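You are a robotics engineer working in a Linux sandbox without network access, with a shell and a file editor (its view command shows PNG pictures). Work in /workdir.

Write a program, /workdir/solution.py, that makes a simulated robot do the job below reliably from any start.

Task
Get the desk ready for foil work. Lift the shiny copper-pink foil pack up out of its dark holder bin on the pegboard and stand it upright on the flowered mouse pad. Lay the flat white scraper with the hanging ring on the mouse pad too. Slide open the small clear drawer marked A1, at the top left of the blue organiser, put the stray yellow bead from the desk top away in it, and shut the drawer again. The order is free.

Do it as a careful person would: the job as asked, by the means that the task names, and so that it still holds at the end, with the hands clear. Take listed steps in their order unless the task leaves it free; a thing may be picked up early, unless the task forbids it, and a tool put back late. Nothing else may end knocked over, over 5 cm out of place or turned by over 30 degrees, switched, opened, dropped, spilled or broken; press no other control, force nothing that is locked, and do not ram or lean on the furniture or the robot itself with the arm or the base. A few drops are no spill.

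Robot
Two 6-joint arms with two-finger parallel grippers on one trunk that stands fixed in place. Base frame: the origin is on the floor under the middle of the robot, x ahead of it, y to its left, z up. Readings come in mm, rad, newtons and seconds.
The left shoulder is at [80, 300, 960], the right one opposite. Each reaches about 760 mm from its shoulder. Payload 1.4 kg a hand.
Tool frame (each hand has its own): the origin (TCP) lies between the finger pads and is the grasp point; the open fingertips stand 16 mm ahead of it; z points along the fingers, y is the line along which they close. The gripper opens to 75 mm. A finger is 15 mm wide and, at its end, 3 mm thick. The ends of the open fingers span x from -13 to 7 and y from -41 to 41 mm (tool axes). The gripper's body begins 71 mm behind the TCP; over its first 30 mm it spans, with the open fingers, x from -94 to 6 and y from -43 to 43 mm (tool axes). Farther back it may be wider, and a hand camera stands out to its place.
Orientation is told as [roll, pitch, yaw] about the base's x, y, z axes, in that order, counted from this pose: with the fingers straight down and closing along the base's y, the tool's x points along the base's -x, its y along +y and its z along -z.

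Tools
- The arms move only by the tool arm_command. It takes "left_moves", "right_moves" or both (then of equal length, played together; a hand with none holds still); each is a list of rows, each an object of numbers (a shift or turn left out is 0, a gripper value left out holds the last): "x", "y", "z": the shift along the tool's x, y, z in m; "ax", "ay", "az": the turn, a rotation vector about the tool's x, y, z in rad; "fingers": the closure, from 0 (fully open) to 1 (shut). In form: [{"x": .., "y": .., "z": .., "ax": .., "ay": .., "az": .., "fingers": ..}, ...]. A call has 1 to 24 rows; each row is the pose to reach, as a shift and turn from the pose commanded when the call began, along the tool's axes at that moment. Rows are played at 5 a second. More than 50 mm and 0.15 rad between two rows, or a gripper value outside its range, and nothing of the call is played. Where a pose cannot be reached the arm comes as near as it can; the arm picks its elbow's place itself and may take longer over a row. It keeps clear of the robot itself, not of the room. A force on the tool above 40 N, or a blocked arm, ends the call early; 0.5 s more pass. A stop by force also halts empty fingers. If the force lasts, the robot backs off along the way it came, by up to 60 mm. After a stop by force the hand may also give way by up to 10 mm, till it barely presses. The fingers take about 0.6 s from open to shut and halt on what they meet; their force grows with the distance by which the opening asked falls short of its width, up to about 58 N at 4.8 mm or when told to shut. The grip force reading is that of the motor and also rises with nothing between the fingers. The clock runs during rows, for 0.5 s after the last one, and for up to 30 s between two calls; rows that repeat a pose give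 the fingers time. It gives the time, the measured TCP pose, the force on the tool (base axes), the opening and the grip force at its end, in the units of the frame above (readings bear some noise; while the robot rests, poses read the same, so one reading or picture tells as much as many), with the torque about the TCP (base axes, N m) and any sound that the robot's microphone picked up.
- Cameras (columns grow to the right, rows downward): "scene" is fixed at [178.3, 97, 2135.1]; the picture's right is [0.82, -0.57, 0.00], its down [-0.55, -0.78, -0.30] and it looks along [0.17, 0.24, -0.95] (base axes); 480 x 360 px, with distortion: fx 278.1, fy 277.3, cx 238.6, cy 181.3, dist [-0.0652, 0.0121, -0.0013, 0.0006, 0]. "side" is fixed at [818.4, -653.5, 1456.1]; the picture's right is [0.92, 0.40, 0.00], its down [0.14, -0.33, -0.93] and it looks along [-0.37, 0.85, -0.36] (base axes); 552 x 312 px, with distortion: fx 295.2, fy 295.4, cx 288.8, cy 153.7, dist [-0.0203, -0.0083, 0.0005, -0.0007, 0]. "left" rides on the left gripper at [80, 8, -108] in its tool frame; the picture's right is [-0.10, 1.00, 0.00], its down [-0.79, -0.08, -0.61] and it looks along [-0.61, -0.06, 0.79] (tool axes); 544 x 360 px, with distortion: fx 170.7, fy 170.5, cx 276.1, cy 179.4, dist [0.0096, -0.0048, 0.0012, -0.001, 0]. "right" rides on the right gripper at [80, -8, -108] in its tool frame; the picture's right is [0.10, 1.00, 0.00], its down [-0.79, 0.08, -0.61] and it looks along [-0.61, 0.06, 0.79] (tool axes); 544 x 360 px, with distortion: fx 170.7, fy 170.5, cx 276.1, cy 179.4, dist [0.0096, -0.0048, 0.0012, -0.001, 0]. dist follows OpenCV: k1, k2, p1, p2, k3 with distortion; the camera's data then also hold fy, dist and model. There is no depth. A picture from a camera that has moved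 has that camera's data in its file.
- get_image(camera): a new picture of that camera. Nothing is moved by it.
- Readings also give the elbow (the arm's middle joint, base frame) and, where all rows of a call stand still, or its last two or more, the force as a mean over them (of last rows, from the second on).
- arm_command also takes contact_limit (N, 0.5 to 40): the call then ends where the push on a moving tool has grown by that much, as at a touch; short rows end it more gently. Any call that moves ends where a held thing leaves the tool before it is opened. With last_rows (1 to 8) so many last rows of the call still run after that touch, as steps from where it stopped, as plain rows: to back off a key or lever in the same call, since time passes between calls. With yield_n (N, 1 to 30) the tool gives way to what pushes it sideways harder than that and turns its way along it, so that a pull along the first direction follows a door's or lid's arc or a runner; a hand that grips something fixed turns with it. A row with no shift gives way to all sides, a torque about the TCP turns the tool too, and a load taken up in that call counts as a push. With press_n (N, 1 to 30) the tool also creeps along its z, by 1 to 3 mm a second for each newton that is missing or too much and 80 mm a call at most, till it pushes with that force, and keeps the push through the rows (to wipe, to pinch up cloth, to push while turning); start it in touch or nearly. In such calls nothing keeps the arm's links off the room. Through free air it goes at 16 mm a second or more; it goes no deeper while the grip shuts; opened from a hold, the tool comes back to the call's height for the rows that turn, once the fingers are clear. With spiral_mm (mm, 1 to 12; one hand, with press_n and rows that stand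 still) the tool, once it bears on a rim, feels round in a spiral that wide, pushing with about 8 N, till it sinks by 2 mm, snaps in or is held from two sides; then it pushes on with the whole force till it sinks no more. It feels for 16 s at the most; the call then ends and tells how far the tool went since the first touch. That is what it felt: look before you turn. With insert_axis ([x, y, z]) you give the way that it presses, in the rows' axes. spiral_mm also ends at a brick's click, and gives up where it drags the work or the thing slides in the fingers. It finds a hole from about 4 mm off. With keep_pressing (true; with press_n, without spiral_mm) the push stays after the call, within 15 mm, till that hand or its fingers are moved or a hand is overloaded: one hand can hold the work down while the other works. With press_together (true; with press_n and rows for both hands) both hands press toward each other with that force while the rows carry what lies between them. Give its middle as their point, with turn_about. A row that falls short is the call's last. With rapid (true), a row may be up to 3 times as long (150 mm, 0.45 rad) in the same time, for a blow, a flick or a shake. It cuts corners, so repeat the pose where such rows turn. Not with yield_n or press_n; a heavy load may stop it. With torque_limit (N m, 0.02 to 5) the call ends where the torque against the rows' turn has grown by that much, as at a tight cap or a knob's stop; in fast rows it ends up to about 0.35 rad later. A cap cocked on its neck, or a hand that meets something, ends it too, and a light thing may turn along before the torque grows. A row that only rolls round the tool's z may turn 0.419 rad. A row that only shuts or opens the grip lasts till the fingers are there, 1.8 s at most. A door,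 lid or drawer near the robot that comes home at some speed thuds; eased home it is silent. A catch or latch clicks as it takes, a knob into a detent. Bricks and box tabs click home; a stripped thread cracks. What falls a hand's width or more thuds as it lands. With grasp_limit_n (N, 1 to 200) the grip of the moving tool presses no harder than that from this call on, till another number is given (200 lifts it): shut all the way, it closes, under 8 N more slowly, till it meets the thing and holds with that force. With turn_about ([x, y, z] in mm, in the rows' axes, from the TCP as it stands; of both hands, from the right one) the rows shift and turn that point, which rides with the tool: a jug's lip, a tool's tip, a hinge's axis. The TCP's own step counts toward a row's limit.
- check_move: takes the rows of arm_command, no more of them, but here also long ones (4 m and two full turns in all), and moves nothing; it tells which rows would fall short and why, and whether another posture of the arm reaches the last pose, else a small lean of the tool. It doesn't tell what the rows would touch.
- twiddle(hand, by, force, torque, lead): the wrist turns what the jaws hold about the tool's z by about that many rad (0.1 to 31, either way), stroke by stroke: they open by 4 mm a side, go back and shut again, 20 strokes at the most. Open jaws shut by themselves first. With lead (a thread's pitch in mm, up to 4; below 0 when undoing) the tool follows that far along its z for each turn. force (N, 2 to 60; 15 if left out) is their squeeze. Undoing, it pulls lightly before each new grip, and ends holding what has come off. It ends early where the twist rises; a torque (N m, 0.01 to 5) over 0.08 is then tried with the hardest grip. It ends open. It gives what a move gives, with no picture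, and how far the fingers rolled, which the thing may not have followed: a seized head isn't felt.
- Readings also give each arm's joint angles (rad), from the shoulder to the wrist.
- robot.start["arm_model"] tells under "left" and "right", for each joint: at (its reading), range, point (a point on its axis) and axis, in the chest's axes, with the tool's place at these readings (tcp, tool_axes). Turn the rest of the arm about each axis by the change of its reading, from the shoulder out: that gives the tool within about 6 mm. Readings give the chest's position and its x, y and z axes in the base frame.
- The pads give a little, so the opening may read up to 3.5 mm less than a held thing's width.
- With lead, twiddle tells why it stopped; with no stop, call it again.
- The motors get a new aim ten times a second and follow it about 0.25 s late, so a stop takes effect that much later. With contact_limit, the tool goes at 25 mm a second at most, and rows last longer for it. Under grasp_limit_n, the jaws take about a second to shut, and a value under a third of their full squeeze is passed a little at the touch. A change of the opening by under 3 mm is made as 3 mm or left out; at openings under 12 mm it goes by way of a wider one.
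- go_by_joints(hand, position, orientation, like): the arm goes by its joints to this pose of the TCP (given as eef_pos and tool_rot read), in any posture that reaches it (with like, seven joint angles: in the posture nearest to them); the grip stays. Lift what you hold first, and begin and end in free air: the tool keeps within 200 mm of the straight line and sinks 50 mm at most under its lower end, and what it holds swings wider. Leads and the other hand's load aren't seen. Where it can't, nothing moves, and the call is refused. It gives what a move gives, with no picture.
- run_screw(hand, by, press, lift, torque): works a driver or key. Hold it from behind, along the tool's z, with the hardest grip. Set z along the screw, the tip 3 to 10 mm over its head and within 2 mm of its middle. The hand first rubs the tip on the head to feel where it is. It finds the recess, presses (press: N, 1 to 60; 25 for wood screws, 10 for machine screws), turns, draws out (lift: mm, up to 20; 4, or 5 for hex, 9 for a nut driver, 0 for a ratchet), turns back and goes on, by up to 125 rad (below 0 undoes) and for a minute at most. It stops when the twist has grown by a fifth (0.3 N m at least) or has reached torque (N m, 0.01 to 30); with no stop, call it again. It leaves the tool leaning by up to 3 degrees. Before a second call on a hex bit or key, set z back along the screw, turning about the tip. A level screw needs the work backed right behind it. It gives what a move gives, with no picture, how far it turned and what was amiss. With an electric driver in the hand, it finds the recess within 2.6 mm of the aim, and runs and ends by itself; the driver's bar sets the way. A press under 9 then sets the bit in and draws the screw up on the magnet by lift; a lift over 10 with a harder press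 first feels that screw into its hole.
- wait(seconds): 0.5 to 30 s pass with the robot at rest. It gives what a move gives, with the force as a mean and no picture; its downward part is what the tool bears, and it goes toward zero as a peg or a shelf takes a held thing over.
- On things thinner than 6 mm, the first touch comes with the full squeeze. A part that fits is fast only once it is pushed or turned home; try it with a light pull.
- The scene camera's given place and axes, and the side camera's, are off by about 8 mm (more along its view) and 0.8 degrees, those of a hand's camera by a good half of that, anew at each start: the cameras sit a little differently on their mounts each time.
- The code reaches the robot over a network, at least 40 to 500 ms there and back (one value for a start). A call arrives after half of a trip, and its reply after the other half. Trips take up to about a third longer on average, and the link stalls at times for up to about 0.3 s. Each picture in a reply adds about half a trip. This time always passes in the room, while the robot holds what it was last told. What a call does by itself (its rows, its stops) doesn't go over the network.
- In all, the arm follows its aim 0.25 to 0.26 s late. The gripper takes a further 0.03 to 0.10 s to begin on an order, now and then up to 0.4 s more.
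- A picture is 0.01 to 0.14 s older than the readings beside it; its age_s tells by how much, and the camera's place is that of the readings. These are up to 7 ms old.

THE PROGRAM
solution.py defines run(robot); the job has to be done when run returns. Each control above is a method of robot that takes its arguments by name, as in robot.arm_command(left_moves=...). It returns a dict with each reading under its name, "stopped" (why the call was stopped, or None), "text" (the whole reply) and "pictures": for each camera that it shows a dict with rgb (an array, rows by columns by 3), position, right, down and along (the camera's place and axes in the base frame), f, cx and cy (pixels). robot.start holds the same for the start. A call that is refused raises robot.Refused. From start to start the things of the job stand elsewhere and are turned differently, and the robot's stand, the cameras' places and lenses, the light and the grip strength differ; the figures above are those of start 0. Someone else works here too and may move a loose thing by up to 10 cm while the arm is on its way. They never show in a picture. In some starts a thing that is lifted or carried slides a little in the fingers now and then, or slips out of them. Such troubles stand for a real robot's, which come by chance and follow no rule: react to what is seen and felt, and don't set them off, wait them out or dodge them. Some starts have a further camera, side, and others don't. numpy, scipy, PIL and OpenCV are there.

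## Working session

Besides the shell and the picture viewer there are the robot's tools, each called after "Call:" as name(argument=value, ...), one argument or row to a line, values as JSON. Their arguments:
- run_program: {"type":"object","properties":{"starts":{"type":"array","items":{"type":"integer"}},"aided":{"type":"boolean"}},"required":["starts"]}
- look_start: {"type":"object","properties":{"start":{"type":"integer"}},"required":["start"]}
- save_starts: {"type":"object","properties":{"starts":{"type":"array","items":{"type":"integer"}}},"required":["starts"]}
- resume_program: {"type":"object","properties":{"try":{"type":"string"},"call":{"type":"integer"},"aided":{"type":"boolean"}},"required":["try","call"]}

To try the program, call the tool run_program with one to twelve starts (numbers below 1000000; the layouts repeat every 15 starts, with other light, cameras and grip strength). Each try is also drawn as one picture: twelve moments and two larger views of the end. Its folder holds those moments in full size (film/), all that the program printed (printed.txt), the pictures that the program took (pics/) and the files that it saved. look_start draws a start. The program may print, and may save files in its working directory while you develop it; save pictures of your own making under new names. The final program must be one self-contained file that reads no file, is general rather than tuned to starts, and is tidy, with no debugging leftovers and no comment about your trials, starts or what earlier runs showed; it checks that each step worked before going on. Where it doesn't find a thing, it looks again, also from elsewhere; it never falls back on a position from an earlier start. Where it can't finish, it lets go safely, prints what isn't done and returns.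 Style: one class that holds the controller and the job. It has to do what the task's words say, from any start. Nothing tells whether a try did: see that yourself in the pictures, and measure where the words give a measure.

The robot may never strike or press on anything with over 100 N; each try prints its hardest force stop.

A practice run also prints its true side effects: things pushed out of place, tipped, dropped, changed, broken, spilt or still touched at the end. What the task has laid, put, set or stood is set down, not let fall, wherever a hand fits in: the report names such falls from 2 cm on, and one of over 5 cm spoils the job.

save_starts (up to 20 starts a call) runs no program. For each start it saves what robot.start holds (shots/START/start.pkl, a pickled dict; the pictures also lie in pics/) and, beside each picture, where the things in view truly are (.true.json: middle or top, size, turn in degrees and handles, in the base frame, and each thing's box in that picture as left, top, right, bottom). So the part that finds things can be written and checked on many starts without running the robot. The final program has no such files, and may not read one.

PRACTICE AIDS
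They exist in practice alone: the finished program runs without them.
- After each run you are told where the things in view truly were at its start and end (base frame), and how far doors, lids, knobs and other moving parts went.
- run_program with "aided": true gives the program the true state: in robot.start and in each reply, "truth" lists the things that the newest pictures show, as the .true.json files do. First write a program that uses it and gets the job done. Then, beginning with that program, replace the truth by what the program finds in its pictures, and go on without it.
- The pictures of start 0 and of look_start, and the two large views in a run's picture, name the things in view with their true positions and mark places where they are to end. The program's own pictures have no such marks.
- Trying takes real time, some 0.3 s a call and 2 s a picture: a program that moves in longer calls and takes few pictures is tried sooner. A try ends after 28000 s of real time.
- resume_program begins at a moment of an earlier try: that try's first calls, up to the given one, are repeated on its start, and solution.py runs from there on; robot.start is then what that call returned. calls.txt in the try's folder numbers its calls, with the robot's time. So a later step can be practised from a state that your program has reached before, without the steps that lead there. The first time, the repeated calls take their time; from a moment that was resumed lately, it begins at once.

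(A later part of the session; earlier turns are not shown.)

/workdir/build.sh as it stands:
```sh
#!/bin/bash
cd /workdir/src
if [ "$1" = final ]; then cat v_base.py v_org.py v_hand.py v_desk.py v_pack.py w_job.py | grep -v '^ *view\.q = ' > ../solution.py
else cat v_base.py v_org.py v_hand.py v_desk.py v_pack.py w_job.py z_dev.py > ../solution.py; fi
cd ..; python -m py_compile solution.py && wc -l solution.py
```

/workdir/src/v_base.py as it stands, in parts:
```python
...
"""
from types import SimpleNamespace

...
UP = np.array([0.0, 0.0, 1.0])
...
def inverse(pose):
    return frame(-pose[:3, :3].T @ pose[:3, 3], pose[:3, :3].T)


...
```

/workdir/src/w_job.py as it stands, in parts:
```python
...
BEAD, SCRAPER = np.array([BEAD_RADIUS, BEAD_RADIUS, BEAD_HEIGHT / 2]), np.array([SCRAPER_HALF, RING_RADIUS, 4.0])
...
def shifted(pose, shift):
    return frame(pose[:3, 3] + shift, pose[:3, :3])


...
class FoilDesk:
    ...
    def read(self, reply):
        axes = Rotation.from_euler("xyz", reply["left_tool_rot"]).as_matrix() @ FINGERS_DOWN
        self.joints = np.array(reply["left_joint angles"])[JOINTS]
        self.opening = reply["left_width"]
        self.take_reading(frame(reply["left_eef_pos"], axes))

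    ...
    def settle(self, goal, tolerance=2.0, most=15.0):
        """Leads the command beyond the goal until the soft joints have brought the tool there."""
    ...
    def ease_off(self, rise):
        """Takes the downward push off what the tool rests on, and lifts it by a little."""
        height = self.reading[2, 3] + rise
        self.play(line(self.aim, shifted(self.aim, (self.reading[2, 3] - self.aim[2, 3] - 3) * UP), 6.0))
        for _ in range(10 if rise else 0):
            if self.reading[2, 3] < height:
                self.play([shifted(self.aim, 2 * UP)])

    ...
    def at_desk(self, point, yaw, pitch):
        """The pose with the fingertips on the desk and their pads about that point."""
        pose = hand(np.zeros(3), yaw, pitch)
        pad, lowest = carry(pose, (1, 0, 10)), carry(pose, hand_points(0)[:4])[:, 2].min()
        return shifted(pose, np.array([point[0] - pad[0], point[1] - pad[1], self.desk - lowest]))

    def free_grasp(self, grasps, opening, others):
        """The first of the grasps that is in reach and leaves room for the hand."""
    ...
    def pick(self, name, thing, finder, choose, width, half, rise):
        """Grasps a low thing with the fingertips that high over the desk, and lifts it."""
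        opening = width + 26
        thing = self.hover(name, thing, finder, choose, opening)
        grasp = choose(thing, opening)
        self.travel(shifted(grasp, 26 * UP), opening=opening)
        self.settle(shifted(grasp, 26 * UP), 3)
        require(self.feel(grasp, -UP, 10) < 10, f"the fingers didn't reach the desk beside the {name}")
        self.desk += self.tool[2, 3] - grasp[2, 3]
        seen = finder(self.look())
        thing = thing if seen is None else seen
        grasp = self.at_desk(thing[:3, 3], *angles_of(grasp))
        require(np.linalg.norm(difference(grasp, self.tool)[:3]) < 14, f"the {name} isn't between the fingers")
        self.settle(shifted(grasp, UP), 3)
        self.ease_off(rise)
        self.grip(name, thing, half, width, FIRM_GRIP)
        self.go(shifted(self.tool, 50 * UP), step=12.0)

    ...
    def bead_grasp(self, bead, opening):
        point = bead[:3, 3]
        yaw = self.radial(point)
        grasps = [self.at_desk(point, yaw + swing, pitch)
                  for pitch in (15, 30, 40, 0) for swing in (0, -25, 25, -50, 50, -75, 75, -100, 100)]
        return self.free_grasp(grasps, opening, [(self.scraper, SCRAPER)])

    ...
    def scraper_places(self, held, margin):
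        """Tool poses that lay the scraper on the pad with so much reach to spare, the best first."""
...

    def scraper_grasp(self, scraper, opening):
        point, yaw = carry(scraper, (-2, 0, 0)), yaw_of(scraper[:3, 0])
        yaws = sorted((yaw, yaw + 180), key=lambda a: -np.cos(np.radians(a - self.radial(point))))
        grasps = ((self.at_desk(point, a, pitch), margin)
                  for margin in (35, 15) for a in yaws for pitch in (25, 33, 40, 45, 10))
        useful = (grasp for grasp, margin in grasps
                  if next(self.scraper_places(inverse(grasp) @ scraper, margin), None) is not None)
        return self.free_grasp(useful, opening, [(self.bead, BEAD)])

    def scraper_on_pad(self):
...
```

Call:
run_program(
  starts=[8],
  aided=true,
)

```text
start 8: the program ran to its end; ended at 70 s after 440 calls; force stops 0; side effects: none; picture: runs/017_start8/film.png
truly, at the start (base frame, mm): foil flake pack middle [320.0, 658.0, 1244.0], turned -45.0 degrees; mouse pad middle [460.0, -26.0, 736.0], turned 154.0 degrees; scraper middle [362.0, 220.0, 739.0], turned -45.0 degrees; bead organiser drawer middle [589.0, 283.0, 907.0], slid to 0.0 (shut 0.0, open 101.0); chunky bead middle [249.0, 71.0, 743.0], turned 7.0 degrees; spray glue can middle [615.0, -325.0, 870.0], turned -45.0 degrees; two-way radio volume knob middle [444.0, 499.0, 883.0], turned to 0.0 degrees (shut 0.0, open 120.0); two-way radio middle [484.0, 453.0, 872.0], turned -49.0 degrees; two-way radio middle [533.0, 396.0, 872.0], turned -49.0 degrees; two-way radio middle [435.0, 509.0, 872.0], turned -49.0 degrees; two-way radio talk button middle [417.0, 530.0, 837.0], slid to -0.0 (shut 0.0, open 3.0); two-way radio volume knob middle [395.0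, 556.0, 883.0], turned to 0.0 degrees (shut 0.0, open 120.0); radio charger middle [460.0, 481.0, 757.0], turned -49.0 degrees; hand cream tube middle [554.0, 260.0, 1000.0], turned -61.0 degrees; bead organiser drawer middle [589.0, 283.0, 858.0], slid to 0.0 (shut 0.0, open 101.0); sealed snap tub middle [661.0, -400.0, 834.0], turned -48.0 degrees
truly, at the end (base frame, mm): foil flake pack middle [320.0, 658.0, 1244.0], turned -45.0 degrees; mouse pad middle [460.0, -26.0, 736.0], turned 154.0 degrees; scraper middle [362.0, 220.0, 739.0], turned -45.0 degrees; bead organiser drawer middle [589.0, 283.0, 907.0], slid to 0.0 (shut 0.0, open 101.0); chunky bead middle [249.0, 71.0, 743.0], turned 7.0 degrees; spray glue can middle [615.0, -325.0, 870.0], turned -45.0 degrees; sealed snap tub middle [661.0, -400.0, 834.0], turned -48.0 degrees; hand cream tube middle [554.0, 260.0, 1000.0], turned -61.0 degrees; sealed snap tub middle [661.0, -400.0, 768.0], turned -43.0 degrees; bead organiser drawer middle [589.0, 283.0, 858.0], slid to 0.0 (shut 0.0, open 101.0); hand gel bottle middle [622.0, 132.0, 1003.0], turned -45.0 degrees; bead organiser drawer middle [626.0, 216.0, 907.0], slid to 0.0 (shut 0.0, open 101.0); bead organiser drawer middle [589.0, 283.0, 809.0], slid to 0.0 (shut 0.0, open 101.0); bead organiser drawer middle [626.0, 216.0, 858.0], slid to 0.0 (shut 0.0, open 101.0); bead organiser drawer middle [626.0, 216.0, 809.0], slid to 0.0 (shut 0.0, open 101.0); paper folder middle [731.0, -214.0, 809.0], turned -38.0 degrees
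truly, parts that move: bead organiser drawer slides from 0 (shut) to 101 (open) mm: 0 at the start, 0 to 0 on the way, 0 at the end; two-way radio volume knob turns from 0 (shut) to 120 (open) degrees: 0 at the start, 0 to 0 on the way, 0 at the end; two-way radio talk button slides from 0 (shut) to 3 (open) mm: -0 at the start, -0 to -0 on the way, -0 at the end; two-way radio volume knob turns from 0 (shut) to 120 (open) degrees: 0 at the start, 0 to 0 on the way, 0 at the end
```

```bash
cd /workdir && ./build.sh; cat runs/017*/map.txt
```

```text
1602 solution.py
[226. 136. 743.] -45
 -40  b b b b # # # # # # b
 -28  b b b b # # # # # # b
 -15  b b b b # # # # # # b
   0  r b b b # b b b b b r
  15  r b b b b b b b b b r
[200. 110. 743.] -54
 -40  r b b b b # # # # # b
 -28  r b b b b b # # # # b
 -15  r b b b b b # # # b b
   0  r b b b b b b b b b r
  15  r b b b b b b b b b r
[180.  71. 743.] -62
 -40  r b b b b b b # # b b
 -28  r b b b b b b # # b b
 -15  r b b b b b b # # b r
   0  r b b b b b b b b b r
  15  r b b b b b b b b b r
[160. 110. 743.] -62
 -40  r b b b b b b b b b b
 -28  r b b b b b b b b b b
 -15  r b b b b b b b b b b
   0  r b b b b b b b b b r
  15  r b b b b b b b b b r
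[200. 150. 743.] -47
 -40  r b b b b # # # # # b
 -28  r b b b b # # # # # b
 -15  r b b b b b # # # b b
   0  r b b b b b b b b b r
  15  r b b b b b b b b b r
[210.   0. 743.] -63
 -40  r b b b r r r # # # b
 -28  r b b b b # # # # # r
 -15  r b b b b b # # # # r
   0  r b b b b b b b b b r
  15  r b b b b b b b b b r
[250. 165. 743.] -35
 -40  b b b # # # # # # # #
 -28  b b b # # # # # # # #
 -15  b b b # # # # # # # #
   0  r b b # # # b b # # r
  15  r b # # # b b b b # r
[180. 180. 743.] -45
 -40  b b b b b b b # b b b
 -28  b b b b b b b # b b b
 -15  b b b b b b b # b b b
   0  r b b b b b b b b b r
  15  r b b b b b b b b b r
[220. 230. 743.] -24
 -40  b b b # # # # # # # b
 -28  b b b # # # # # # # b
 -15  b b b b # # # # # b b
   0  r b b b b b b b b b r
  15  r b b b b b b b b b r
```

```bash
cd /workdir && cat > tools/rep.py <<'E'
def rep(f,a,b):
    f='/workdir/src/'+f
    s=open(f).read(); assert s.count(a)==1,(f,a,s.count(a)); open(f,'w').write(s.replace(a,b))
E
cd tools && python - <<'E'
from rep import rep
rep('w_job.py','''        self.settle(shifted(grasp, UP), 3)
        self.ease_off(rise)
''','''        self.ease_off(rise)
        self.settle(shifted(grasp, rise * UP), 4, 9)
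''')
rep('w_job.py','''                  for pitch in (15, 30, 40, 0) for swing in (0, -25, 25, -50, 50, -75, 75, -100, 100)]''',
'''                  for pitch in (15, 30, 0, -15, 40, -28) for swing in (0, -25, 25, -50, 50, -75, 75, -100, 100)]''')
rep('w_job.py','''    def scraper_grasp(self, scraper, opening):
''','''    def scraper_grasp(self, scraper, opening):
        """Best is a grasp that reaches the pad as well; any other serves to bring the scraper to a better spot."""
''')
rep('w_job.py','''        grasps = ((self.at_desk(point, a, pitch), margin)
                  for margin in (35, 15) for a in yaws for pitch in (25, 33, 40, 45, 10))
        useful = (grasp for grasp, margin in grasps
                  if next(self.scraper_places(inverse(grasp) @ scraper, margin), None) is not None)
        return self.free_grasp(useful, opening, [(self.bead, BEAD)])
''','''        grasps = [self.at_desk(point, a, pitch) for a in yaws for pitch in (25, 33, 40, 45, 10, 0, -15)]
        useful = (grasp for margin in (35, 15) for grasp in grasps
                  if next(self.scraper_places(inverse(grasp) @ scraper, margin), None) is not None)
        return self.free_grasp(itertools.chain(useful, grasps), opening, [(self.bead, BEAD)])
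''')
rep('v_base.py','from types import','import itertools\nfrom types import')
E
cd ..; ./build.sh; cat src/v_desk.py; cat runs/016_start203/calls.txt | sed -n 40,56p
```

```text
1603 solution.py


PAD = np.array([125.0, 95.0])
PAD_THICKNESS = 3.0
BEAD_RADIUS, BEAD_HEIGHT = 10.5, 17.0
SCRAPER_HALF, SCRAPER_WIDTH, RING_PLACE, RING_RADIUS = 58.0, 17.0, -43.0, 15.0


def hand_mask(view, mount, opening):
    """True where the hand's own body or fingers fill the picture."""
    finger = np.vstack([FINGER, [(7, 66, -64), (-40, 68, -71), (-50, 38.6, -40)]]) - [0, (75 - opening) / 2, 0]
    body = np.array([(x, y, z) for x in (6, -94) for y in (-48, 48) for z in (-66, -100)], float)
    mask = np.zeros(view.rgb.shape[:2], np.uint8)
    for part in (finger, finger * [1, -1, 1], np.vstack([body, body * [1, 1, 0] - [0, 0, 125]])):
        pixels = project(view, mount, part)
        cv2.fillConvexPoly(mask, cv2.convexHull(pixels[pixels[:, 0] > -500].round().astype(np.int32)), 1)
    return cv2.dilate(mask, np.ones((7, 7))) > 0


def balanced(view):
    """The picture with its colour cast taken out, judged by its light, greyish parts."""
    pixels = view.rgb[::4, ::4].reshape(-1, 3)
    top = pixels.max(1)
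    grey = pixels[(np.ptp(pixels, axis=1) < 0.2 * top) & (top > 90) & (top < 245)]
    cast = np.median(grey / grey.mean(1, keepdims=True), 0) if len(grey) > 200 else np.ones(3)
    return (view.rgb / cast).astype(np.float32)


def plan_view(view, image, centre, half, step, height):
    """The image redrawn as seen from above on a level plane, what of it was in sight, and the places."""
    ticks = np.arange(-half, half + step / 2, step)
    x, y = np.meshgrid(centre[0] + ticks, centre[1] + ticks)
    places = np.dstack([x, y, np.full_like(x, height)])
    pixels = project(view, view.pose, places).astype(np.float32)
    sight = places - view.pose[:3, 3]
    seen = in_picture(view, pixels) & (-sight[..., 2] > 0.18 * np.linalg.norm(sight, axis=2))
    seen &= cv2.remap(view.hidden.astype(np.uint8), pixels, None, cv2.INTER_NEAREST) == 0
    return cv2.remap(image, pixels, None, cv2.INTER_LINEAR), seen, places


def find_pad(view, centre, desk):
    """The mouse pad's pose (x along its length), and the share of its outline that was seen."""
    step = 4.0
    rgb, seen, places = plan_view(view, balanced(view), centre, 440, step, desk + PAD_THICKNESS)
    red, green, blue = np.moveaxis(rgb, 2, 0)
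    tint = (np.maximum(red, blue) - green) / (green + 30)
    coloured = (tint > 0.075) & (red > 0.8 * green) & (rgb.max(2) > 35) & seen
    bare = (np.ptp(rgb, axis=2) < 0.06 * (green + 30)) & (green > 60) & seen
    inside, outside = coloured - 1.5 * bare, 1.0 * bare - coloured
    grid = np.dstack(np.meshgrid(*[np.arange(-45, 46) * step] * 2))

    def score(angle):
        beyond = np.max(np.abs(grid @ turn(angle * UP)[:2, :2]) - PAD, 2)
        within = np.clip(0.5 - beyond / step, 0, 1) * np.where(beyond > -16, 1, 0.3)
        border = np.clip(0.5 + beyond / step, 0, 1) * (beyond < 16)
        total = cv2.filter2D(inside, -1, within, borderType=cv2.BORDER_CONSTANT)
        total += cv2.filter2D(outside, -1, border, borderType=cv2.BORDER_CONSTANT)
        return total.max(), np.unravel_index(total.argmax(), total.shape), angle

    rough = max(map(score, np.arange(0, np.pi, np.pi / 36)), key=lambda s: s[0])[2]
    _, spot, angle = max(map(score, rough + np.linspace(-0.06, 0.06, 9)), key=lambda s: s[0])
    pose = level_frame(places[spot], angle)
    ticks = np.linspace(-0.9, 0.9, 14)
    shares = []
    for axis, sign in np.ndindex(2, 2):
        side = np.zeros((len(ticks), 3))
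        side[:, 1 - axis] = ticks * PAD[1 - axis]
        agree = np.ones(len(ticks), bool)
        for shift, kind in ((-9, coloured), (9, seen & ~coloured)):
            side[:, axis] = (2 * sign - 1) * (PAD[axis] + shift)
            agree &= sample(kind.astype(np.float32), (carry(pose, side) - places[0, 0])[:, :2] / step) > 0.5
        shares.append(agree.mean())
    shares = np.reshape(shares, (2, 2))
    enough = shares.max(1).min() > 0.4 and np.sum(shares > 0.25) >= 3 and shares.mean() > 0.45
    view.q = shares.ravel().round(2).tolist()
    return pose if enough else None


def yellow_blobs(view):
    """Middle, radius (as an angle) and evenness of shading of each round yellow patch."""
    rgb = cv2.GaussianBlur(balanced(view), (0, 0), 0.6)
    red, green, blue = np.moveaxis(rgb, 2, 0)
    yellow = (green - blue > 0.36 * green + 6) & (green > 0.68 * red) & (green < 1.03 * red)
    blobs = []
    for outline in outlines(yellow, 14):
        hull = cv2.convexHull(outline)
        mask = cv2.fillConvexPoly(np.zeros(yellow.shape, np.uint8), hull, 1) > 0
        pixels = np.argwhere(mask)[:, ::-1]
        if not in_picture(view, pixels, 1).all():
            continue
        way = rays(view, view.pose, pixels)
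        weight = (way @ view.pose[:3, 2]) ** 3
        middle = unit(weight @ way)
        spread = np.sqrt(np.linalg.eigvalsh(np.cov((way - middle).T, aweights=weight))[1:])
        shades = red[mask]
        blobs.append(SimpleNamespace(
            way=middle, radii=2 * spread, cut=view.hidden[mask].any(),
            even=np.percentile(shades, 10) / np.percentile(shades, 90)))
    return blobs


def find_bead(view, level):
    """Where the bead's middle is, if it lies on that level; the pad's flat yellow flower hearts don't count."""
    found = []
    for blob in yellow_blobs(view):
        if blob.way[2] > -0.2 or blob.even > 0.85:
            continue
        reach = (level + BEAD_HEIGHT / 2 - view.pose[2, 3]) / blob.way[2]
        sizes = blob.radii * reach / BEAD_RADIUS
        if reach < 750 and sizes[0] > 0.65 and 0.8 < sizes[1] < 1.25:
            found.append((abs(sizes[1] - 1) + blob.even, view.pose[:3, 3] + reach * blob.way))
    return min(found, key=lambda f: f[0])[1] if found else None


def band_pass(image, seen):
    weight = seen.astype(np.float32)
    fine, wide = (cv2.GaussianBlur(image * weight, (0, 0), s) / (cv2.GaussianBlur(weight, (0, 0), s) + 1e-4)
                  for s in (1.0, 5.0))
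    return (fine - wide) * weight


def scraper_pattern():
    """Places on and around the scraper, from the ring's middle, and how light each looks beside its neighbours."""
    x, y = np.meshgrid(np.arange(-40.0, 126), np.arange(-40.0, 41))
    radius = np.hypot(x, y)
    bar = np.maximum(np.abs(y) - SCRAPER_WIDTH / 2, np.maximum(RING_RADIUS + 1 - x, x - SCRAPER_HALF + RING_PLACE))
    beyond = np.minimum(bar, radius - RING_RADIUS + 0.5)
    image = np.clip(0.5 - beyond, 0, 1) - 1.6 * np.clip(9 - radius, 0, 1)
    pattern = band_pass(cv2.GaussianBlur(image.astype(np.float32), (0, 0), 0.8), beyond < 99)
    keep = (beyond < 8) & (x % 2 == 0) & (y % 2 == 0)
    return np.column_stack([x[keep], y[keep]]), pattern[keep]


def find_scraper(view, centre, half, level):
    """The scraper's pose (x from the ring to the blade's end), if it lies on that level."""
    rgb, seen, places = plan_view(view, balanced(view), centre, half, 1.0, level + 5)
    light = np.log(rgb.min(2) + 20)
    image = np.clip(band_pass(light, seen), -0.25, 0.25)
    smooth = cv2.GaussianBlur(light, (0, 0), 1.5)
    rim = [np.roll(smooth, (round(12 * np.sin(a)), round(12 * np.cos(a))), (0, 1)) for a in np.arange(8) * np.pi / 4]
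    ring = (np.sort(rim, 0)[1] - cv2.GaussianBlur(light, (0, 0), 3)) * seen
    peaks = np.argwhere((ring == cv2.dilate(ring, np.ones((15, 15)))) & (ring > 0.02))
    peaks = peaks[np.argsort(-ring[tuple(peaks.T)])[:25]]
    spots, pattern = scraper_pattern()
    on_bar = spots[:, 0] > RING_RADIUS + 3

    def placed(x):
        return x[:2] + spots @ np.array([[np.cos(x[2]), np.sin(x[2])], [-np.sin(x[2]), np.cos(x[2])]])

    def likeness(x):
        values = sample(image, placed(x))
        ring_part, bar_part = (values[k] @ pattern[k] / (np.linalg.norm(values[k]) * np.linalg.norm(pattern[k]) + 0.3)
                               for k in (~on_bar, on_bar))
        return min(ring_part, bar_part) * 0.4 + 0.2 * ring_part + 0.4 * bar_part

    starts = [max((np.array([c, r, a]) for a in np.arange(0, 2 * np.pi, 0.07)), key=likeness) for r, c in peaks]
    best, found = 0.5, None
    for start in sorted(starts, key=likeness)[-3:]:
        fit = polish(lambda x: -likeness(x), start, (2, 2, 0.04))
        body = placed(fit.x)[on_bar & (np.abs(spots[:, 1]) < 5) & (pattern > 0)]
        colour = np.array([np.median(sample(rgb[..., k], body)) for k in range(3)])
        if -fit.fun > best and colour.min() > max(70, 0.85 * colour.max()):
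            best, found = -fit.fun, fit.x
    view.q = round(best, 2)
    if found is None:
        return None
    middle = places[0, 0] + [found[0], found[1], -1] - RING_PLACE * heading(found[2])
    return level_frame(middle, found[2])
40 39.9 s arm_command
41 44.0 s arm_command
42 44.8 s arm_command
43 46.5 s arm_command
44 48.4 s arm_command
45 48.6 s check_move
46 50.6 s arm_command
47 50.8 s get_image
48 51.2 s check_move
49 54.7 s arm_command
50 54.9 s get_image
51 56.6 s arm_command
52 56.8 s check_move
53 57.0 s check_move
54 58.6 s arm_command
55 58.8 s get_image
56 59.1 s check_move
```

Call:
run_program(
  starts=[203,205,208,209],
  aided=true,
)

```text
start 203: the program ran to its end; ended at 288 s after 247 calls; force stops 0; side effects: none; picture: runs/018_start203/film.png
truly, at the start (base frame, mm): foil flake pack middle [320.0, 658.0, 1244.0], turned -45.0 degrees; mouse pad middle [460.0, -26.0, 736.0], turned 154.0 degrees; scraper middle [362.0, 220.0, 739.0], turned -45.0 degrees; bead organiser drawer middle [589.0, 283.0, 907.0], slid to 0.0 (shut 0.0, open 101.0); chunky bead middle [249.0, 71.0, 743.0], turned 7.0 degrees; spray glue can middle [615.0, -325.0, 870.0], turned -45.0 degrees; two-way radio talk button middle [466.0, 474.0, 837.0], slid to -0.0 (shut 0.0, open 3.0); two-way radio volume knob middle [444.0, 499.0, 883.0], turned to 0.0 degrees (shut 0.0, open 120.0); two-way radio middle [484.0, 453.0, 872.0], turned -49.0 degrees; two-way radio middle [533.0, 396.0, 872.0], turned -49.0 degrees; two-way radio middle [435.0, 509.0, 872.0], turned -49.0 degrees; two-way radio talk button middle [417.0, 530.0, 837.0], slid to -0.0 (shut 0.0, open 3.0); two-way radio volume knob middle [395.0, 556.0, 883.0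], turned to 0.0 degrees (shut 0.0, open 120.0); radio charger middle [460.0, 481.0, 757.0], turned -49.0 degrees; hand cream tube middle [554.0, 260.0, 1000.0], turned -61.0 degrees; bead organiser drawer middle [589.0, 283.0, 858.0], slid to 0.0 (shut 0.0, open 101.0)
truly, at the end (base frame, mm): foil flake pack middle [386.0, -16.0, 803.0], turned -135.0 degrees; mouse pad middle [460.0, -26.0, 736.0], turned 154.0 degrees; scraper middle [481.0, 8.0, 742.0], turned -117.0 degrees; bead organiser drawer middle [590.0, 283.0, 907.0], slid to 0.0 (shut 0.0, open 101.0); spray glue can middle [615.0, -325.0, 870.0], turned -45.0 degrees; hand cream tube middle [554.0, 260.0, 1000.0], turned -61.0 degrees; sealed snap tub middle [661.0, -400.0, 834.0], turned -48.0 degrees; sealed snap tub middle [661.0, -400.0, 768.0], turned -43.0 degrees; bead tube middle [608.0, 213.0, 907.0], turned 28.0 degrees; bead organiser drawer middle [590.0, 283.0, 858.0], slid to 0.0 (shut 0.0, open 101.0); bead tube middle [571.0, 280.0, 808.0], turned 30.0 degrees; two-way radio middle [533.0, 396.0, 872.0], turned -49.0 degrees; bead tube middle [607.0, 213.0, 857.0], turned 30.0 degrees; two-way radio middle [484.0, 453.0, 872.0], turned -49.0 degrees; bead organiser drawer middle [627.0, 216.0, 907.0], slid to 0.0 (shut 0.0, open 101.0); bead organiser drawer middle [590.0, 283.0, 809.0], slid to 0.0 (shut 0.0, open 101.0)
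truly, parts that move: bead organiser drawer slides from 0 (shut) to 101 (open) mm: 0 at the start, 0 to 86.9 on the way, 0 at the end; two-way radio talk button slides from 0 (shut) to 3 (open) mm: -0 at the start, -0 to -0 on the way, -0 at the end; two-way radio volume knob turns from 0 (shut) to 120 (open) degrees: 0 at the start, 0 to 0 on the way, 0 at the end; two-way radio volume knob turns from 0 (shut) to 120 (open) degrees: 0 at the start, 0 to 0 on the way, 0 at the end; two-way radio volume knob turns from 0 (shut) to 120 (open) degrees: 0 at the start, 0 to 0 on the way, 0 at the end; two-way radio volume knob turns from 0 (shut) to 120 (open) degrees: 0 at the start, 0 to 0 on the way, 0 at the end; two-way radio volume knob turns from 0 (shut) to 120 (open) degrees: 0 at the start, 0 to 0 on the way, 0 at the end; pliers moving handle turns from 0 (shut) to 35 (open) degrees: -0 at the start, -0 to -0 on the way, -0 at the end
The desk is ready.

start 205: the program ran to its end; ended at 278 s after 264 calls; force stops 0; side effects: none; picture: runs/018_start205/film.png
truly, at the start (base frame, mm): foil flake pack middle [426.0, 623.0, 1244.0], turned -45.0 degrees; mouse pad middle [543.0, -76.0, 736.0], turned -114.0 degrees; scraper middle [468.0, 185.0, 739.0], turned -45.0 degrees; bead organiser drawer middle [696.0, 248.0, 907.0], slid to 0.0 (shut 0.0, open 101.0); chunky bead middle [361.0, 12.0, 743.0], turned 127.0 degrees; bead organiser top row first drawer top [697.0, 248.0, 897.0], turned -61.0 degrees; two-way radio volume knob middle [550.0, 464.0, 883.0], turned to 0.0 degrees (shut 0.0, open 120.0); two-way radio middle [590.0, 418.0, 872.0], turned -49.0 degrees; two-way radio middle [541.0, 473.0, 872.0], turned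 -49.0 degrees; two-way radio talk button middle [523.0, 495.0, 837.0], slid to -0.0 (shut 0.0, open 3.0); two-way radio volume knob middle [501.0, 520.0, 883.0], turned to 0.0 degrees (shut 0.0, open 120.0); two-way radio volume knob middle [648.0, 351.0, 883.0], turned to 0.0 degrees (shut 0.0, open 120.0); two-way radio middle [639.0, 361.0, 872.0], turned -49.0 degrees; two-way radio middle [492.0, 530.0, 872.0], turned -49.0 degrees; radio charger middle [566.0, 445.0, 757.0], turned -49.0 degrees; two-way radio talk button middle [474.0, 551.0, 837.0], slid to -0.0 (shut 0.0, open 3.0)
truly, at the end (base frame, mm): foil flake pack middle [555.0, -109.0, 803.0], turned -130.0 degrees; mouse pad middle [543.0, -77.0, 736.0], turned -114.0 degrees; scraper middle [574.0, -15.0, 742.0], turned -114.0 degrees; bead organiser drawer middle [696.0, 248.0, 907.0], slid to 0.0 (shut 0.0, open 101.0); bead organiser top row first drawer top [697.0, 248.0, 897.0], turned -61.0 degrees; spray glue can middle [721.0, -361.0, 870.0], turned -45.0 degrees; hand cream tube middle [660.0, 225.0, 1000.0], turned -61.0 degrees; two-way radio middle [541.0, 473.0, 872.0], turned -49.0 degrees; two-way radio middle [590.0, 418.0, 872.0], turned -49.0 degrees; two-way radio volume knob middle [648.0, 351.0, 883.0], turned to 0.0 degrees (shut 0.0, open 120.0); two-way radio middle [492.0, 530.0, 872.0], turned -49.0 degrees; two-way radio middle [639.0, 361.0, 872.0], turned -49.0 degrees; bead tube middle [676.0, 245.0, 857.0], turned 30.0 degrees; sealed snap tub middle [767.0, -435.0, 834.0], turned -48.0 degrees; radio charger middle [566.0, 445.0, 757.0], turned -49.0 degrees; sealed snap tub middle [767.0, -435.0, 768.0], turned -43.0 degrees
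truly, parts that move: bead organiser drawer slides from 0 (shut) to 101 (open) mm: 0 at the start, 0 to 85.5 on the way, 0 at the end; two-way radio volume knob turns from 0 (shut) to 120 (open) degrees: 0 at the start, 0 to 0 on the way, 0 at the end; two-way radio talk button slides from 0 (shut) to 3 (open) mm: -0 at the start, -0 to -0 on the way, -0 at the end; two-way radio volume knob turns from 0 (shut) to 120 (open) degrees: 0 at the start, 0 to 0 on the way, 0 at the end; two-way radio volume knob turns from 0 (shut) to 120 (open) degrees: 0 at the start, 0 to 0 on the way, 0 at the end; vinyl plotter go button slides from 0 (shut) to 3 (open) mm: -0 at the start, -0 to -0 on the way, -0 at the end; two-way radio volume knob turns from 0 (shut) to 120 (open) degrees: 0 at the start, 0 to 0 on the way, 0 at the end; vinyl plotter load button slides from 0 (shut) to 3 (open) mm: -0 at the start, -0 to -0 on the way, -0 at the end
shut_drawer: the arm was stopped on its way
The desk is ready.

start 208: the program ran to its end; ended at 281 s after 254 calls; force stops 0; side effects: none; picture: runs/018_start208/film.png
truly, at the start (base frame, mm): foil flake pack middle [414.0, 617.0, 1244.0], turned 129.0 degrees; mouse pad middle [551.0, -73.0, 736.0], turned 105.0 degrees; scraper middle [468.0, 185.0, 739.0], turned -45.0 degrees; bead organiser drawer middle [696.0, 248.0, 907.0], slid to 0.0 (shut 0.0, open 101.0); chunky bead middle [343.0, -4.0, 743.0], turned 21.0 degrees; bead organiser top row first drawer top [697.0, 248.0, 897.0], turned -61.0 degrees; two-way radio volume knob middle [550.0, 464.0, 883.0], turned to 0.0 degrees (shut 0.0, open 120.0); two-way radio middle [590.0, 418.0, 872.0], turned -49.0 degrees; two-way radio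 middle [541.0, 473.0, 872.0], turned -49.0 degrees; two-way radio talk button middle [523.0, 495.0, 837.0], slid to -0.0 (shut 0.0, open 3.0); two-way radio volume knob middle [501.0, 520.0, 883.0], turned to 0.0 degrees (shut 0.0, open 120.0); two-way radio middle [639.0, 361.0, 872.0], turned -49.0 degrees; two-way radio middle [492.0, 530.0, 872.0], turned -49.0 degrees; radio charger middle [566.0, 445.0, 757.0], turned -49.0 degrees; two-way radio talk button middle [474.0, 551.0, 837.0], slid to -0.0 (shut 0.0, open 3.0); hand cream tube middle [660.0, 225.0, 1000.0], turned -61.0 degrees
truly, at the end (base frame, mm): foil flake pack middle [566.0, -21.0, 803.0], turned 93.0 degrees; mouse pad middle [551.0, -73.0, 736.0], turned 105.0 degrees; scraper middle [507.0, -86.0, 742.0], turned -164.0 degrees; bead organiser drawer middle [696.0, 248.0, 907.0], slid to 0.0 (shut 0.0, open 101.0); chunky bead middle [688.0, 245.0, 907.0], turned 99.0 degrees; bead organiser top row first drawer top [697.0, 248.0, 897.0], turned -61.0 degrees; spray glue can middle [721.0, -361.0, 870.0], turned -45.0 degrees; hand cream tube middle [660.0, 225.0, 1000.0], turned -61.0 degrees; two-way radio middle [590.0, 418.0, 872.0], turned -49.0 degrees; two-way radio middle [541.0, 473.0, 872.0], turned -49.0 degrees; two-way radio middle [639.0, 361.0, 872.0], turned -49.0 degrees; two-way radio middle [492.0, 530.0, 872.0], turned -49.0 degrees; sealed snap tub middle [767.0, -435.0, 834.0], turned -48.0 degrees; bead organiser drawer middle [696.0, 248.0, 858.0], slid to 0.0 (shut 0.0, open 101.0); radio charger middle [566.0, 445.0, 757.0], turned -49.0 degrees; sealed snap tub middle [767.0, -435.0, 768.0], turned -43.0 degrees
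truly, parts that move: bead organiser drawer slides from 0 (shut) to 101 (open) mm: 0 at the start, 0 to 87.8 on the way, 0 at the end; two-way radio volume knob turns from 0 (shut) to 120 (open) degrees: 0 at the start, 0 to 0 on the way, 0 at the end; two-way radio talk button slides from 0 (shut) to 3 (open) mm: -0 at the start, -0 to -0 on the way, -0 at the end; two-way radio volume knob turns from 0 (shut) to 120 (open) degrees: 0 at the start, 0 to 0 on the way, 0 at the end; vinyl plotter go button slides from 0 (shut) to 3 (open) mm: -0 at the start, -0 to -0 on the way, -0 at the end; two-way radio volume knob turns from 0 (shut) to 120 (open) degrees: 0 at the start, 0 to 0 on the way, 0 at the end; vinyl plotter load button slides from 0 (shut) to 3 (open) mm: -0 at the start, -0 to -0 on the way, -0 at the end; two-way radio volume knob turns from 0 (shut) to 120 (open) degrees: 0 at the start, 0 to 0 on the way, 0 at the end
The desk is ready.

start 209: the program ran to its end; ended at 309 s after 282 calls; force stops 0; side effects: none; picture: runs/018_start209/film.png
truly, at the start (base frame, mm): foil flake pack middle [426.0, 694.0, 1244.0], turned -45.0 degrees; mouse pad middle [559.0, -34.0, 736.0], turned -12.0 degrees; scraper middle [468.0, 256.0, 739.0], turned -45.0 degrees; bead organiser drawer middle [696.0, 318.0, 907.0], slid to 0.0 (shut 0.0, open 101.0); chunky bead middle [280.0, 52.0, 743.0], turned 150.0 degrees; two-way radio volume knob middle [598.0, 478.0, 883.0], turned to 0.0 degrees (shut 0.0, open 120.0); two-way radio middle [590.0, 488.0, 872.0], turned -49.0 degrees; two-way radio volume knob middle [550.0, 534.0, 883.0], turned to 0.0 degrees (shut 0.0, open 120.0); hand cream tube middle [660.0, 295.0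, 1000.0], turned -61.0 degrees; two-way radio middle [639.0, 432.0, 872.0], turned -49.0 degrees; two-way radio middle [541.0, 544.0, 872.0], turned -49.0 degrees; two-way radio talk button middle [523.0, 565.0, 837.0], slid to -0.0 (shut 0.0, open 3.0); bead organiser drawer middle [696.0, 318.0, 858.0], slid to 0.0 (shut 0.0, open 101.0); radio charger middle [566.0, 516.0, 757.0], turned -49.0 degrees; bead organiser drawer middle [696.0, 318.0, 809.0], slid to 0.0 (shut 0.0, open 101.0); two-way radio volume knob middle [501.0, 591.0, 883.0], turned to 0.0 degrees (shut 0.0, open 120.0)
truly, at the end (base frame, mm): foil flake pack middle [479.0, -38.0, 803.0], turned -129.0 degrees; mouse pad middle [559.0, -34.0, 736.0], turned -12.0 degrees; scraper middle [570.0, 11.0, 742.0], turned -101.0 degrees; bead organiser drawer middle [696.0, 319.0, 907.0], slid to 0.0 (shut 0.0, open 101.0); spray glue can middle [721.0, -290.0, 870.0], turned -45.0 degrees; sealed snap tub middle [767.0, -364.0, 834.0], turned -48.0 degrees; hand cream tube middle [660.0, 295.0, 1000.0], turned -61.0 degrees; sealed snap tub middle [767.0, -364.0, 768.0], turned -43.0 degrees; vinyl plotter go button middle [346.0, 622.0, 882.0], slid to -0.0 (shut 0.0, open 3.0); two-way radio volume knob middle [598.0, 478.0, 883.0], turned to 0.0 degrees (shut 0.0, open 120.0); two-way radio volume knob middle [550.0, 534.0, 883.0], turned to 0.0 degrees (shut 0.0, open 120.0); two-way radio middle [590.0, 488.0, 872.0], turned -49.0 degrees; two-way radio volume knob middle [501.0, 591.0, 883.0], turned to 0.0 degrees (shut 0.0, open 120.0); vinyl plotter load button middle [368.0, 643.0, 882.0], slid to -0.0 (shut 0.0, open 3.0); two-way radio middle [541.0, 544.0, 872.0], turned -49.0 degrees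; bead tube middle [677.0, 315.0, 808.0], turned 30.0 degrees
truly, parts that move: bead organiser drawer slides from 0 (shut) to 101 (open) mm: 0 at the start, 0 to 88.8 on the way, 0 at the end; two-way radio volume knob turns from 0 (shut) to 120 (open) degrees: 0 at the start, 0 to 0 on the way, 0 at the end; two-way radio volume knob turns from 0 (shut) to 120 (open) degrees: 0 at the start, 0 to 0 on the way, 0 at the end; two-way radio talk button slides from 0 (shut) to 3 (open) mm: -0 at the start, -0 to -0 on the way, -0 at the end; two-way radio volume knob turns from 0 (shut) to 120 (open) degrees: 0 at the start, 0 to 0 on the way, 0 at the end; vinyl plotter go button slides from 0 (shut) to 3 (open) mm: -0 at the start, -0 to -0 on the way, -0 at the end; two-way radio volume knob turns from 0 (shut) to 120 (open) degrees: 0 at the start, 0 to 0 on the way, 0 at the end; vinyl plotter load button slides from 0 (shut) to 3 (open) mm: -0 at the start, -0 to -0 on the way, -0 at the end
The desk is ready.
```

```bash
cd /workdir; d=runs/018_start205; n=$(grep -n 'TROUBLE shut' $d/trace.txt | head -1 | cut -d: -f1); sed -n "$((n-14)),$((n+16))p" $d/trace.txt | cut -c1-330; for s in 203 208 209; do echo == $s; grep -E 'pick:' runs/018_start$s/trace.txt | grep -v ease_off | cut -c1-200; done
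```

```text
   DRAWER 84.25 mark 1.0 q 0.82
#91 t89 put_bead_in_drawer:1302 at [598.6 193.4 955.4] [29. 39.] lag [-0.9  0.  -7.7] F [7.5, -2.7, 1.6] w 19.8 19.9  
#93 t91 put_bead_in_drawer:1303 settle 2 err [ 0.9 -0.5  0.9] lead [-0.2  0.9  8.8] F [2.8, -0.3, -2.0] w 19.8
#94 t94 put_bead_in_drawer:1304 at [598.  194.2 932.7] [29. 40.] lag [-1.4 -0.1 -7.3] F [6.5, -3.1, 0.1] w 19.7 23.7  
#99 t98 put_bead_in_drawer:1305 settle 5 err [0.6 0.  1.8] lead [-0.7  1.  -7.1] F [2.9, -1.2, 2.2] w 19.7
#100 t99 release:958<put_bead_in_drawer:1309 at [599.2 193.9 919.5] [28. 40.] lag [-0.2 -0.5  4.7] F [-6.1, 2.6, -1.0] w 28.7 0.0  
#101 t102 put_bead_in_drawer:1310 at [ 590.8  188.6 1000.1] [28. 40.] lag [-0.  -0.   4.9] F [-6.2, 2.7, -2.2] w 28.7 0.0  
#103 t103 inspect_drawer:1229<inspect_drawer:1576 at [584.2 184.5 973.3] [28. 39.] lag [ -0.4  -0.5 -10.5] F [8.6, -3.8, 2.3] w 28.7 0.1  
#104 LOOK 20 inspect_drawer:1230<inspect_drawer:1576
   DRAWER 84.5 mark 1.0 q 0.85
#106 t104 inspect_drawer:1229<inspect_drawer:1576 at [584.2 184.4 973.3] [28. 39.] lag [ -0.6   0.8 -10.3] F [2.7, -0.3, -0.3] w 28.7 0.1  
#107 LOOK 21 inspect_drawer:1230<inspect_drawer:1576
   DRAWER 84.5 mark 1.0 q 0.85
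#109 t106 take_tab:1241<shut_drawer:1270 at [ 583.   184.2 1021.3] [28. 40.] lag [0. 0. 0.] F [-5.0, 2.6, -2.2] w 43.7 0.2 STOP  ['left hand out of reach, approached as far as the arm can: row 3 (row 3: joint 3, 4 at its end (1 is at the shoulder); sh']
TROUBLE shut_drawer RuntimeError('the arm was stopped on its way') 
#110 t108 retreat:964 at [ 583.2  185.3 1021.5] [28. 40.] lag [0.2 1.1 0.2] F [0.3, -0.2, -0.7] w 57.7 0.1  
#111 t110 retreat:966 at [ 553.1  169.7 1063.6] [28. 40.] lag [-1.7 -0.5  4.5] F [-1.9, 1.4, 0.1] w 57.7 0.0  
#112 by joints [ 550.6  170.9 1066.8] [550.4, 171.3, 1068.0] 110.7
#114 t112 inspect_drawer:1229<inspect_drawer:1576 at [585.  183.1 987.6] [29. 41.] lag [ 0.2 -0.6  3.9] F [1.6, -1.3, 2.2] w 57.7 0.0  
#115 LOOK 22 inspect_drawer:1230<inspect_drawer:1576
   DRAWER 84.0 mark 1.0 q 0.84
#117 t114 take_tab:1241<shut_drawer:1270 at [501.2 137.1 915.5] [28. 65.] lag [ 1.2 -2.8  5.7] F [-0.4, 0.1, 2.1] w 43.7 0.1  
#118 LOOK 23 take_tab:1242<shut_drawer:1270
#119 t116 take_tab:1243<shut_drawer:1270 at [524.7 154.8 910.2] [29. 65.] lag [-3.6  1.5  1.8] F [-4.3, 1.8, 0.5] w 43.7 0.0  
#120 t117 take_tab:1244<shut_drawer:1270 settle 1 err [-0.2 -0.3  0.2] lead [ 3.1 -0.8 -1.7] F [-4.7, 1.9, 0.9] w 43.7
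#121 LOOK 24 take_tab:1245<shut_drawer:1270
#122 t119 take_tab:1246<shut_drawer:1270 at [542.3 163.4 907.5] [29. 65.] lag [-4.1  1.5  0.8] F [-4.5, 1.8, 0.3] w 43.7 0.1  
#123 t119 take_tab:1247<shut_drawer:1270 settle 1 err [ 0.3 -0.2  1.7] lead [ 3.  -1.5 -2.7] F [-5.1, 2.4, 0.2] w 43.7
#124 t121 take_tab:1248<shut_drawer:1270 at [546.9 164.1 910.9] [28. 65.] lag [-2.3  1.5  3.5] F [-4.6, 2.3, 0.2] w 20.9 59.3  
#142 t138 shut_drawer:1272 FEEL inf err [ 1.7  2.1 -0.4] lead [ 8.2  0.7 -3.4] F [-11.0, 1.0, 1.3] gap/lead 79.2/6 71.4/7 62.9/7 53.3/7 43.3/6 33.9/5 26.7/7 17.9/6 12.4/6 8.9/6 6.4/6 4.7/6 4.5/7 2.6/7 2.5/8 -0.6/6 -1.4/7 -2.4/8
#143 t140 leave_tab:1252<shut_drawer:1273 at [621.8 205.9 911.1] [29. 65.] lag [-8.7 -1.2  4. ] F [-0.4, -0.6, -0.3] w 43.9 0.0  
== 203
#52 t58 hover:1158<pick:1171 at [226.7  95.4 904.2] [-51.  11.] lag [ 2.5 -0.9  1.9] F [0.7, 0.6, 0.8] w 74.9 0.0  
#55 t60 hover:1160<pick:1171 at [244.5  68.5 803.1] [-76.  15.] lag [ 2.1 -1.9  3.6] F [-0.3, 0.9, 2.3] w 74.9 0.0  
#56 LOOK 14 hover:1161<pick:1171
#59 t61 pick:1173<put_bead_in_drawer:1299 at [244.2  68.4 777.1] [-76.  15.] lag [ 1.4 -2.5  1.5] F [0.8, -1.5, 1.1] w 46.9 0.1  
#60 t62 pick:1174<put_bead_in_drawer:1299 settle 1 err [-0.3  0.  -0.1] lead [-0.8  1.9 -1.1] F [1.5, -2.8, -0.6] w 46.9
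#70 t75 pick:1175<put_bead_in_drawer:1299 FEEL 2.1 err [ 0.5 -0.4  2.1] lead [ -1.4   2.1 -10.8] F [-1.3, 0.9, 12.0] gap/lead 22.5/3 18.9/4 14.7/2 12.3/3 9.1/3 6.7/3 3.3/3 2.6/5 2.4/8 2.1/11
#71 LOOK 15 pick:1177<put_bead_in_drawer:1299
#76 t79 pick:1182<put_bead_in_drawer:1299 settle 0 err [ 0.7 -2.6  0.8] lead [-0.1  0.2  1.8] F [2.9, -3.3, -4.3] w 46.9
#77 t82 grip:1189<pick:1183 at [240.2  74.2 755.1] [-77.  14.] lag [-1.7  1.7 -1.8] F [0.5, -0.9, 0.2] w 19.9 25.1  
#78 t84 pick:1184<put_bead_in_drawer:1299 at [238.6  77.  800.5] [-77.  14.] lag [-1.6  2.7 -4.6] F [0.2, -0.2, -3.3] w 19.9 25.3  
#139 t155 hover:1158<pick:1171 at [329.3 228.6 901.3] [-15.  10.] lag [ 1.3 -0.2 -3.1] F [2.4, -0.6, 0.7] w 74.9 0.0  
#142 t158 hover:1160<pick:1171 at [353.9 217.9 804.4] [45. 25.] lag [2.3 0.  2.6] F [-0.8, 0.7, 2.1] w 74.9 0.0  
#143 LOOK 24 hover:1161<pick:1171
#146 t160 pick:1173<lay_scraper:1350 at [352.7 215.5 779.3] [44. 25.] lag [1.9 0.2 1.5] F [-2.3, 2.8, 0.5] w 45.9 0.2  
#146 t160 pick:1174<lay_scraper:1350 settle 0 err [1.9 0.2 1.4] lead [-1.9 -0.2 -1.5] F [-2.3, 2.8, 0.5] w 45.9
#158 t174 pick:1175<lay_scraper:1350 FEEL -2.7 err [ 0.5  0.3 -2.7] lead [ -1.5  -0.  -11.3] F [-3.7, -0.4, 13.8] gap/lead 22.6/3 18.6/3 15.0/2 12.8/3 8.1/1 4.8/1 3.5/2 0.4/2 -2.1/3 -2.2/6 -2.4/9 -2.7
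#159 LOOK 25 pick:1177<lay_scraper:1350
#160 t176 pick:1182<lay_scraper:1350 settle 0 err [-2.1 -3.   0.5] lead [-1.5 -0.  -3.4] F [-0.5, -0.6, 4.2] w 46.0
#161 t178 grip:1189<pick:1183 at [351.4 216.2 749.7] [44. 25.] lag [1.7 0.6 3.4] F [-1.8, 0.7, 5.4] w 19.1 23.5  
#162 t180 pick:1184<lay_scraper:1350 at [347.9 218.4 794.7] [44. 25.] lag [-3.4  2.2 -5. ] F [1.1, -1.5, -2.7] w 19.1 23.4  
== 208
#51 t54 hover:1158<pick:1171 at [270.9  72.3 902.5] [-47.  25.] lag [ 0.   0.8 -0.4] F [0.2, 0.1, -0.8] w 74.9 0.0  
#54 t56 hover:1160<pick:1171 at [332.7   0.3 802.5] [-48.  15.] lag [ 0.4 -0.1  2.4] F [-4.3, 4.4, -0.2] w 74.9 0.1  
#55 LOOK 14 hover:1161<pick:1171
#58 t57 pick:1173<put_bead_in_drawer:1299 at [333.   -1.4 780.4] [-48.  16.] lag [ 2.  -2.6  4.5] F [0.2, 1.0, 1.8] w 46.8 0.0  
#59 t58 pick:1174<put_bead_in_drawer:1299 settle 1 err [-0.8  0.3 -0.1] lead [-0.9  1.8 -3.6] F [0.6, 0.1, 1.0] w 46.8
#69 t70 pick:1175<put_bead_in_drawer:1299 FEEL 0.3 err [-0.4  0.5  0.4] lead [  0.6  -0.  -11.3] F [-3.9, 4.1, 6.1] gap/lead 22.0/5 18.8/6 13.3/3 10.9/4 8.6/5 4.1/3 2.0/4 0.9/6 0.6/8 0.4/11
#70 LOOK 15 pick:1177<put_bead_in_drawer:1299
#78 t77 pick:1182<put_bead_in_drawer:1299 settle 0 err [-1.8  1.1  1.5] lead [ 3.3 -3.   7.2] F [1.6, -1.2, -2.4] w 46.8
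#79 t80 grip:1189<pick:1183 at [329.2   3.7 757.1] [-48.  14.] lag [-2.   2.1 -4.5] F [2.2, -1.3, 0.4] w 19.8 21.1  
#80 t81 pick:1184<put_bead_in_drawer:1299 at [326.7   7.  799.8] [-48.  13.] lag [-2.4  3.1 -7.6] F [-0.3, -0.4, -1.8] w 19.8 20.7  
#140 t145 hover:1158<pick:1171 at [367.2 216.9 900.8] [-15.  25.] lag [-0.9  0.2 -2.5] F [3.0, -1.3, 0.3] w 74.9 0.1  
#143 t148 hover:1160<pick:1171 at [451.6 187.6 801.6] [45. 25.] lag [ 0.4 -1.   1. ] F [-7.3, 2.5, 0.4] w 74.9 0.1  
#144 LOOK 24 hover:1161<pick:1171
#147 t149 pick:1173<lay_scraper:1350 at [455.1 184.6 779.7] [45. 25.] lag [ 4.  -1.7  3.1] F [0.0, 0.8, 2.2] w 46.0 0.2  
#148 t150 pick:1174<lay_scraper:1350 settle 1 err [-0.1 -1.8 -0.8] lead [-3.1  3.2 -1.7] F [0.9, 0.7, 1.1] w 46.0
#159 t163 pick:1175<lay_scraper:1350 FEEL -2.1 err [-0.6  0.2 -2.1] lead [  0.2   1.5 -10.7] F [-3.3, 0.7, 5.5] gap/lead 22.6/4 18.9/5 15.9/5 12.8/5 8.6/3 6.0/4 2.7/3 -0.7/3 -1.7/5 -2.0/8 -2.1/11
#160 LOOK 25 pick:1177<lay_scraper:1350
#162 t165 pick:1182<lay_scraper:1350 settle 1 err [-1.8 -2.1  0.9] lead [ 1.2  3.1 -4. ] F [0.1, -1.4, 1.2] w 46.0
#163 t169 grip:1189<pick:1183 at [453.8 188.  749.3] [45. 25.] lag [ 0.5 -3.   3.8] F [-2.1, 0.4, 1.5] w 19.0 21.6  
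#164 t170 pick:1184<lay_scraper:1350 at [450.1 188.7 791.1] [45. 25.] lag [-3.6  0.6 -8.6] F [0.3, 0.4, -3.1] w 19.0 22.0  
== 209
#57 t60 hover:1158<pick:1171 at [271.1  77.3 899. ] [-46.  10.] lag [ 1.6  0.8 -0.3] F [2.4, -1.9, -0.1] w 75.0 0.2  
#60 t63 hover:1160<pick:1171 at [497.5  22.4 802.3] [-33.  15.] lag [ 0.1 -0.7  5.6] F [0.2, -0.3, 0.9] w 75.0 0.2  
#61 LOOK 16 hover:1161<pick:1171
#70 t71 hover:1160<pick:1171 at [496.5  34.1 801.1] [-31.  15.] lag [0.3 1.9 4.4] F [-5.8, 3.0, 0.3] w 75.0 0.0  
#71 LOOK 19 hover:1161<pick:1171
#80 t79 hover:1160<pick:1171 at [287.4  60.1 795.2] [-46.  15.] lag [-1.8  4.1 -1.3] F [-0.7, 3.1, 0.3] w 75.0 0.0  
#81 LOOK 22 hover:1161<pick:1171
#84 t80 pick:1173<put_bead_in_drawer:1299 at [290.1  50.4 774.4] [-47.  16.] lag [-0.3 -0.   1.7] F [-2.0, 2.4, 2.8] w 47.0 0.1  
#84 t80 pick:1174<put_bead_in_drawer:1299 settle 0 err [-0.3 -0.1  1.8] lead [ 0.3  0.  -1.7] F [-2.0, 2.4, 2.8] w 47.0
#95 t94 pick:1175<put_bead_in_drawer:1299 FEEL 2.1 err [ 0.8 -0.5  2.1] lead [ -0.9   1.7 -12.8] F [-2.1, 1.5, 9.5] gap/lead 21.3/1 18.1/2 15.3/2 12.5/2 10.3/3 8.4/4 5.6/4 2.4/4 2.4/7 2.2/10 2.1/13
#96 LOOK 23 pick:1177<put_bead_in_drawer:1299
#103 t100 pick:1182<put_bead_in_drawer:1299 settle 0 err [-1.8  0.3  1.1] lead [ 2.4 -2.5  5. ] F [0.1, -0.2, -2.2] w 47.0
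#104 t103 grip:1189<pick:1183 at [288.9  52.8 753.3] [-47.  14.] lag [-1.4  1.1 -4. ] F [1.3, -1.9, -0.3] w 19.6 20.7  
#105 t104 pick:1184<put_bead_in_drawer:1299 at [286.7  55.9 797.9] [-47.  13.] lag [-2.2  3.1 -5.2] F [-1.2, -0.3, -2.1] w 19.6 20.4  
#165 t170 hover:1158<pick:1171 at [390.  268.9 901.5] [-6. 25.] lag [0.7 2.9 0.2] F [2.8, -0.9, 0.2] w 75.0 0.1  
#168 t172 hover:1160<pick:1171 at [470.5 253.9 801.6] [45. 25.] lag [-3.  -0.3  2.6] F [-4.1, 1.7, 0.2] w 75.0 0.1  
#169 LOOK 32 hover:1161<pick:1171
#172 t174 pick:1173<lay_scraper:1350 at [473.6 251.4 778.1] [45. 25.] lag [-0.7  1.6  3.2] F [-0.6, 0.3, 1.7] w 46.0 0.0  
#173 t175 pick:1174<lay_scraper:1350 settle 1 err [-1.5 -0.7 -0.4] lead [ 2.1 -0.5 -2.2] F [-2.0, 1.1, 1.3] w 46.0
#184 t188 pick:1175<lay_scraper:1350 FEEL -1.8 err [ 1.4 -0.9 -1.7] lead [ -1.9   2.  -11.5] F [-2.2, 0.0, 5.6] gap/lead 23.0/5 19.6/6 16.3/5 13.4/6 7.9/3 4.5/3 2.7/4 -0.0/4 -1.4/6 -1.6/9 -1.7/11
#185 LOOK 33 pick:1177<lay_scraper:1350
#186 t190 pick:1182<lay_scraper:1350 settle 0 err [-0.5 -2.7  0.3] lead [-2.   1.6 -3.4] F [3.0, -0.3, 3.2] w 46.0
#187 t193 grip:1189<pick:1183 at [473.7 249.6 747.4] [45. 25.] lag [-0.1 -1.2  3.3] F [0.0, -0.4, 1.8] w 19.1 20.7  
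#188 t195 pick:1184<lay_scraper:1350 at [468.8 250.8 790. ] [45. 25.] lag [-4.8  1.2 -7. ] F [0.3, 0.5, -2.4] w 19.0 21.0  
```

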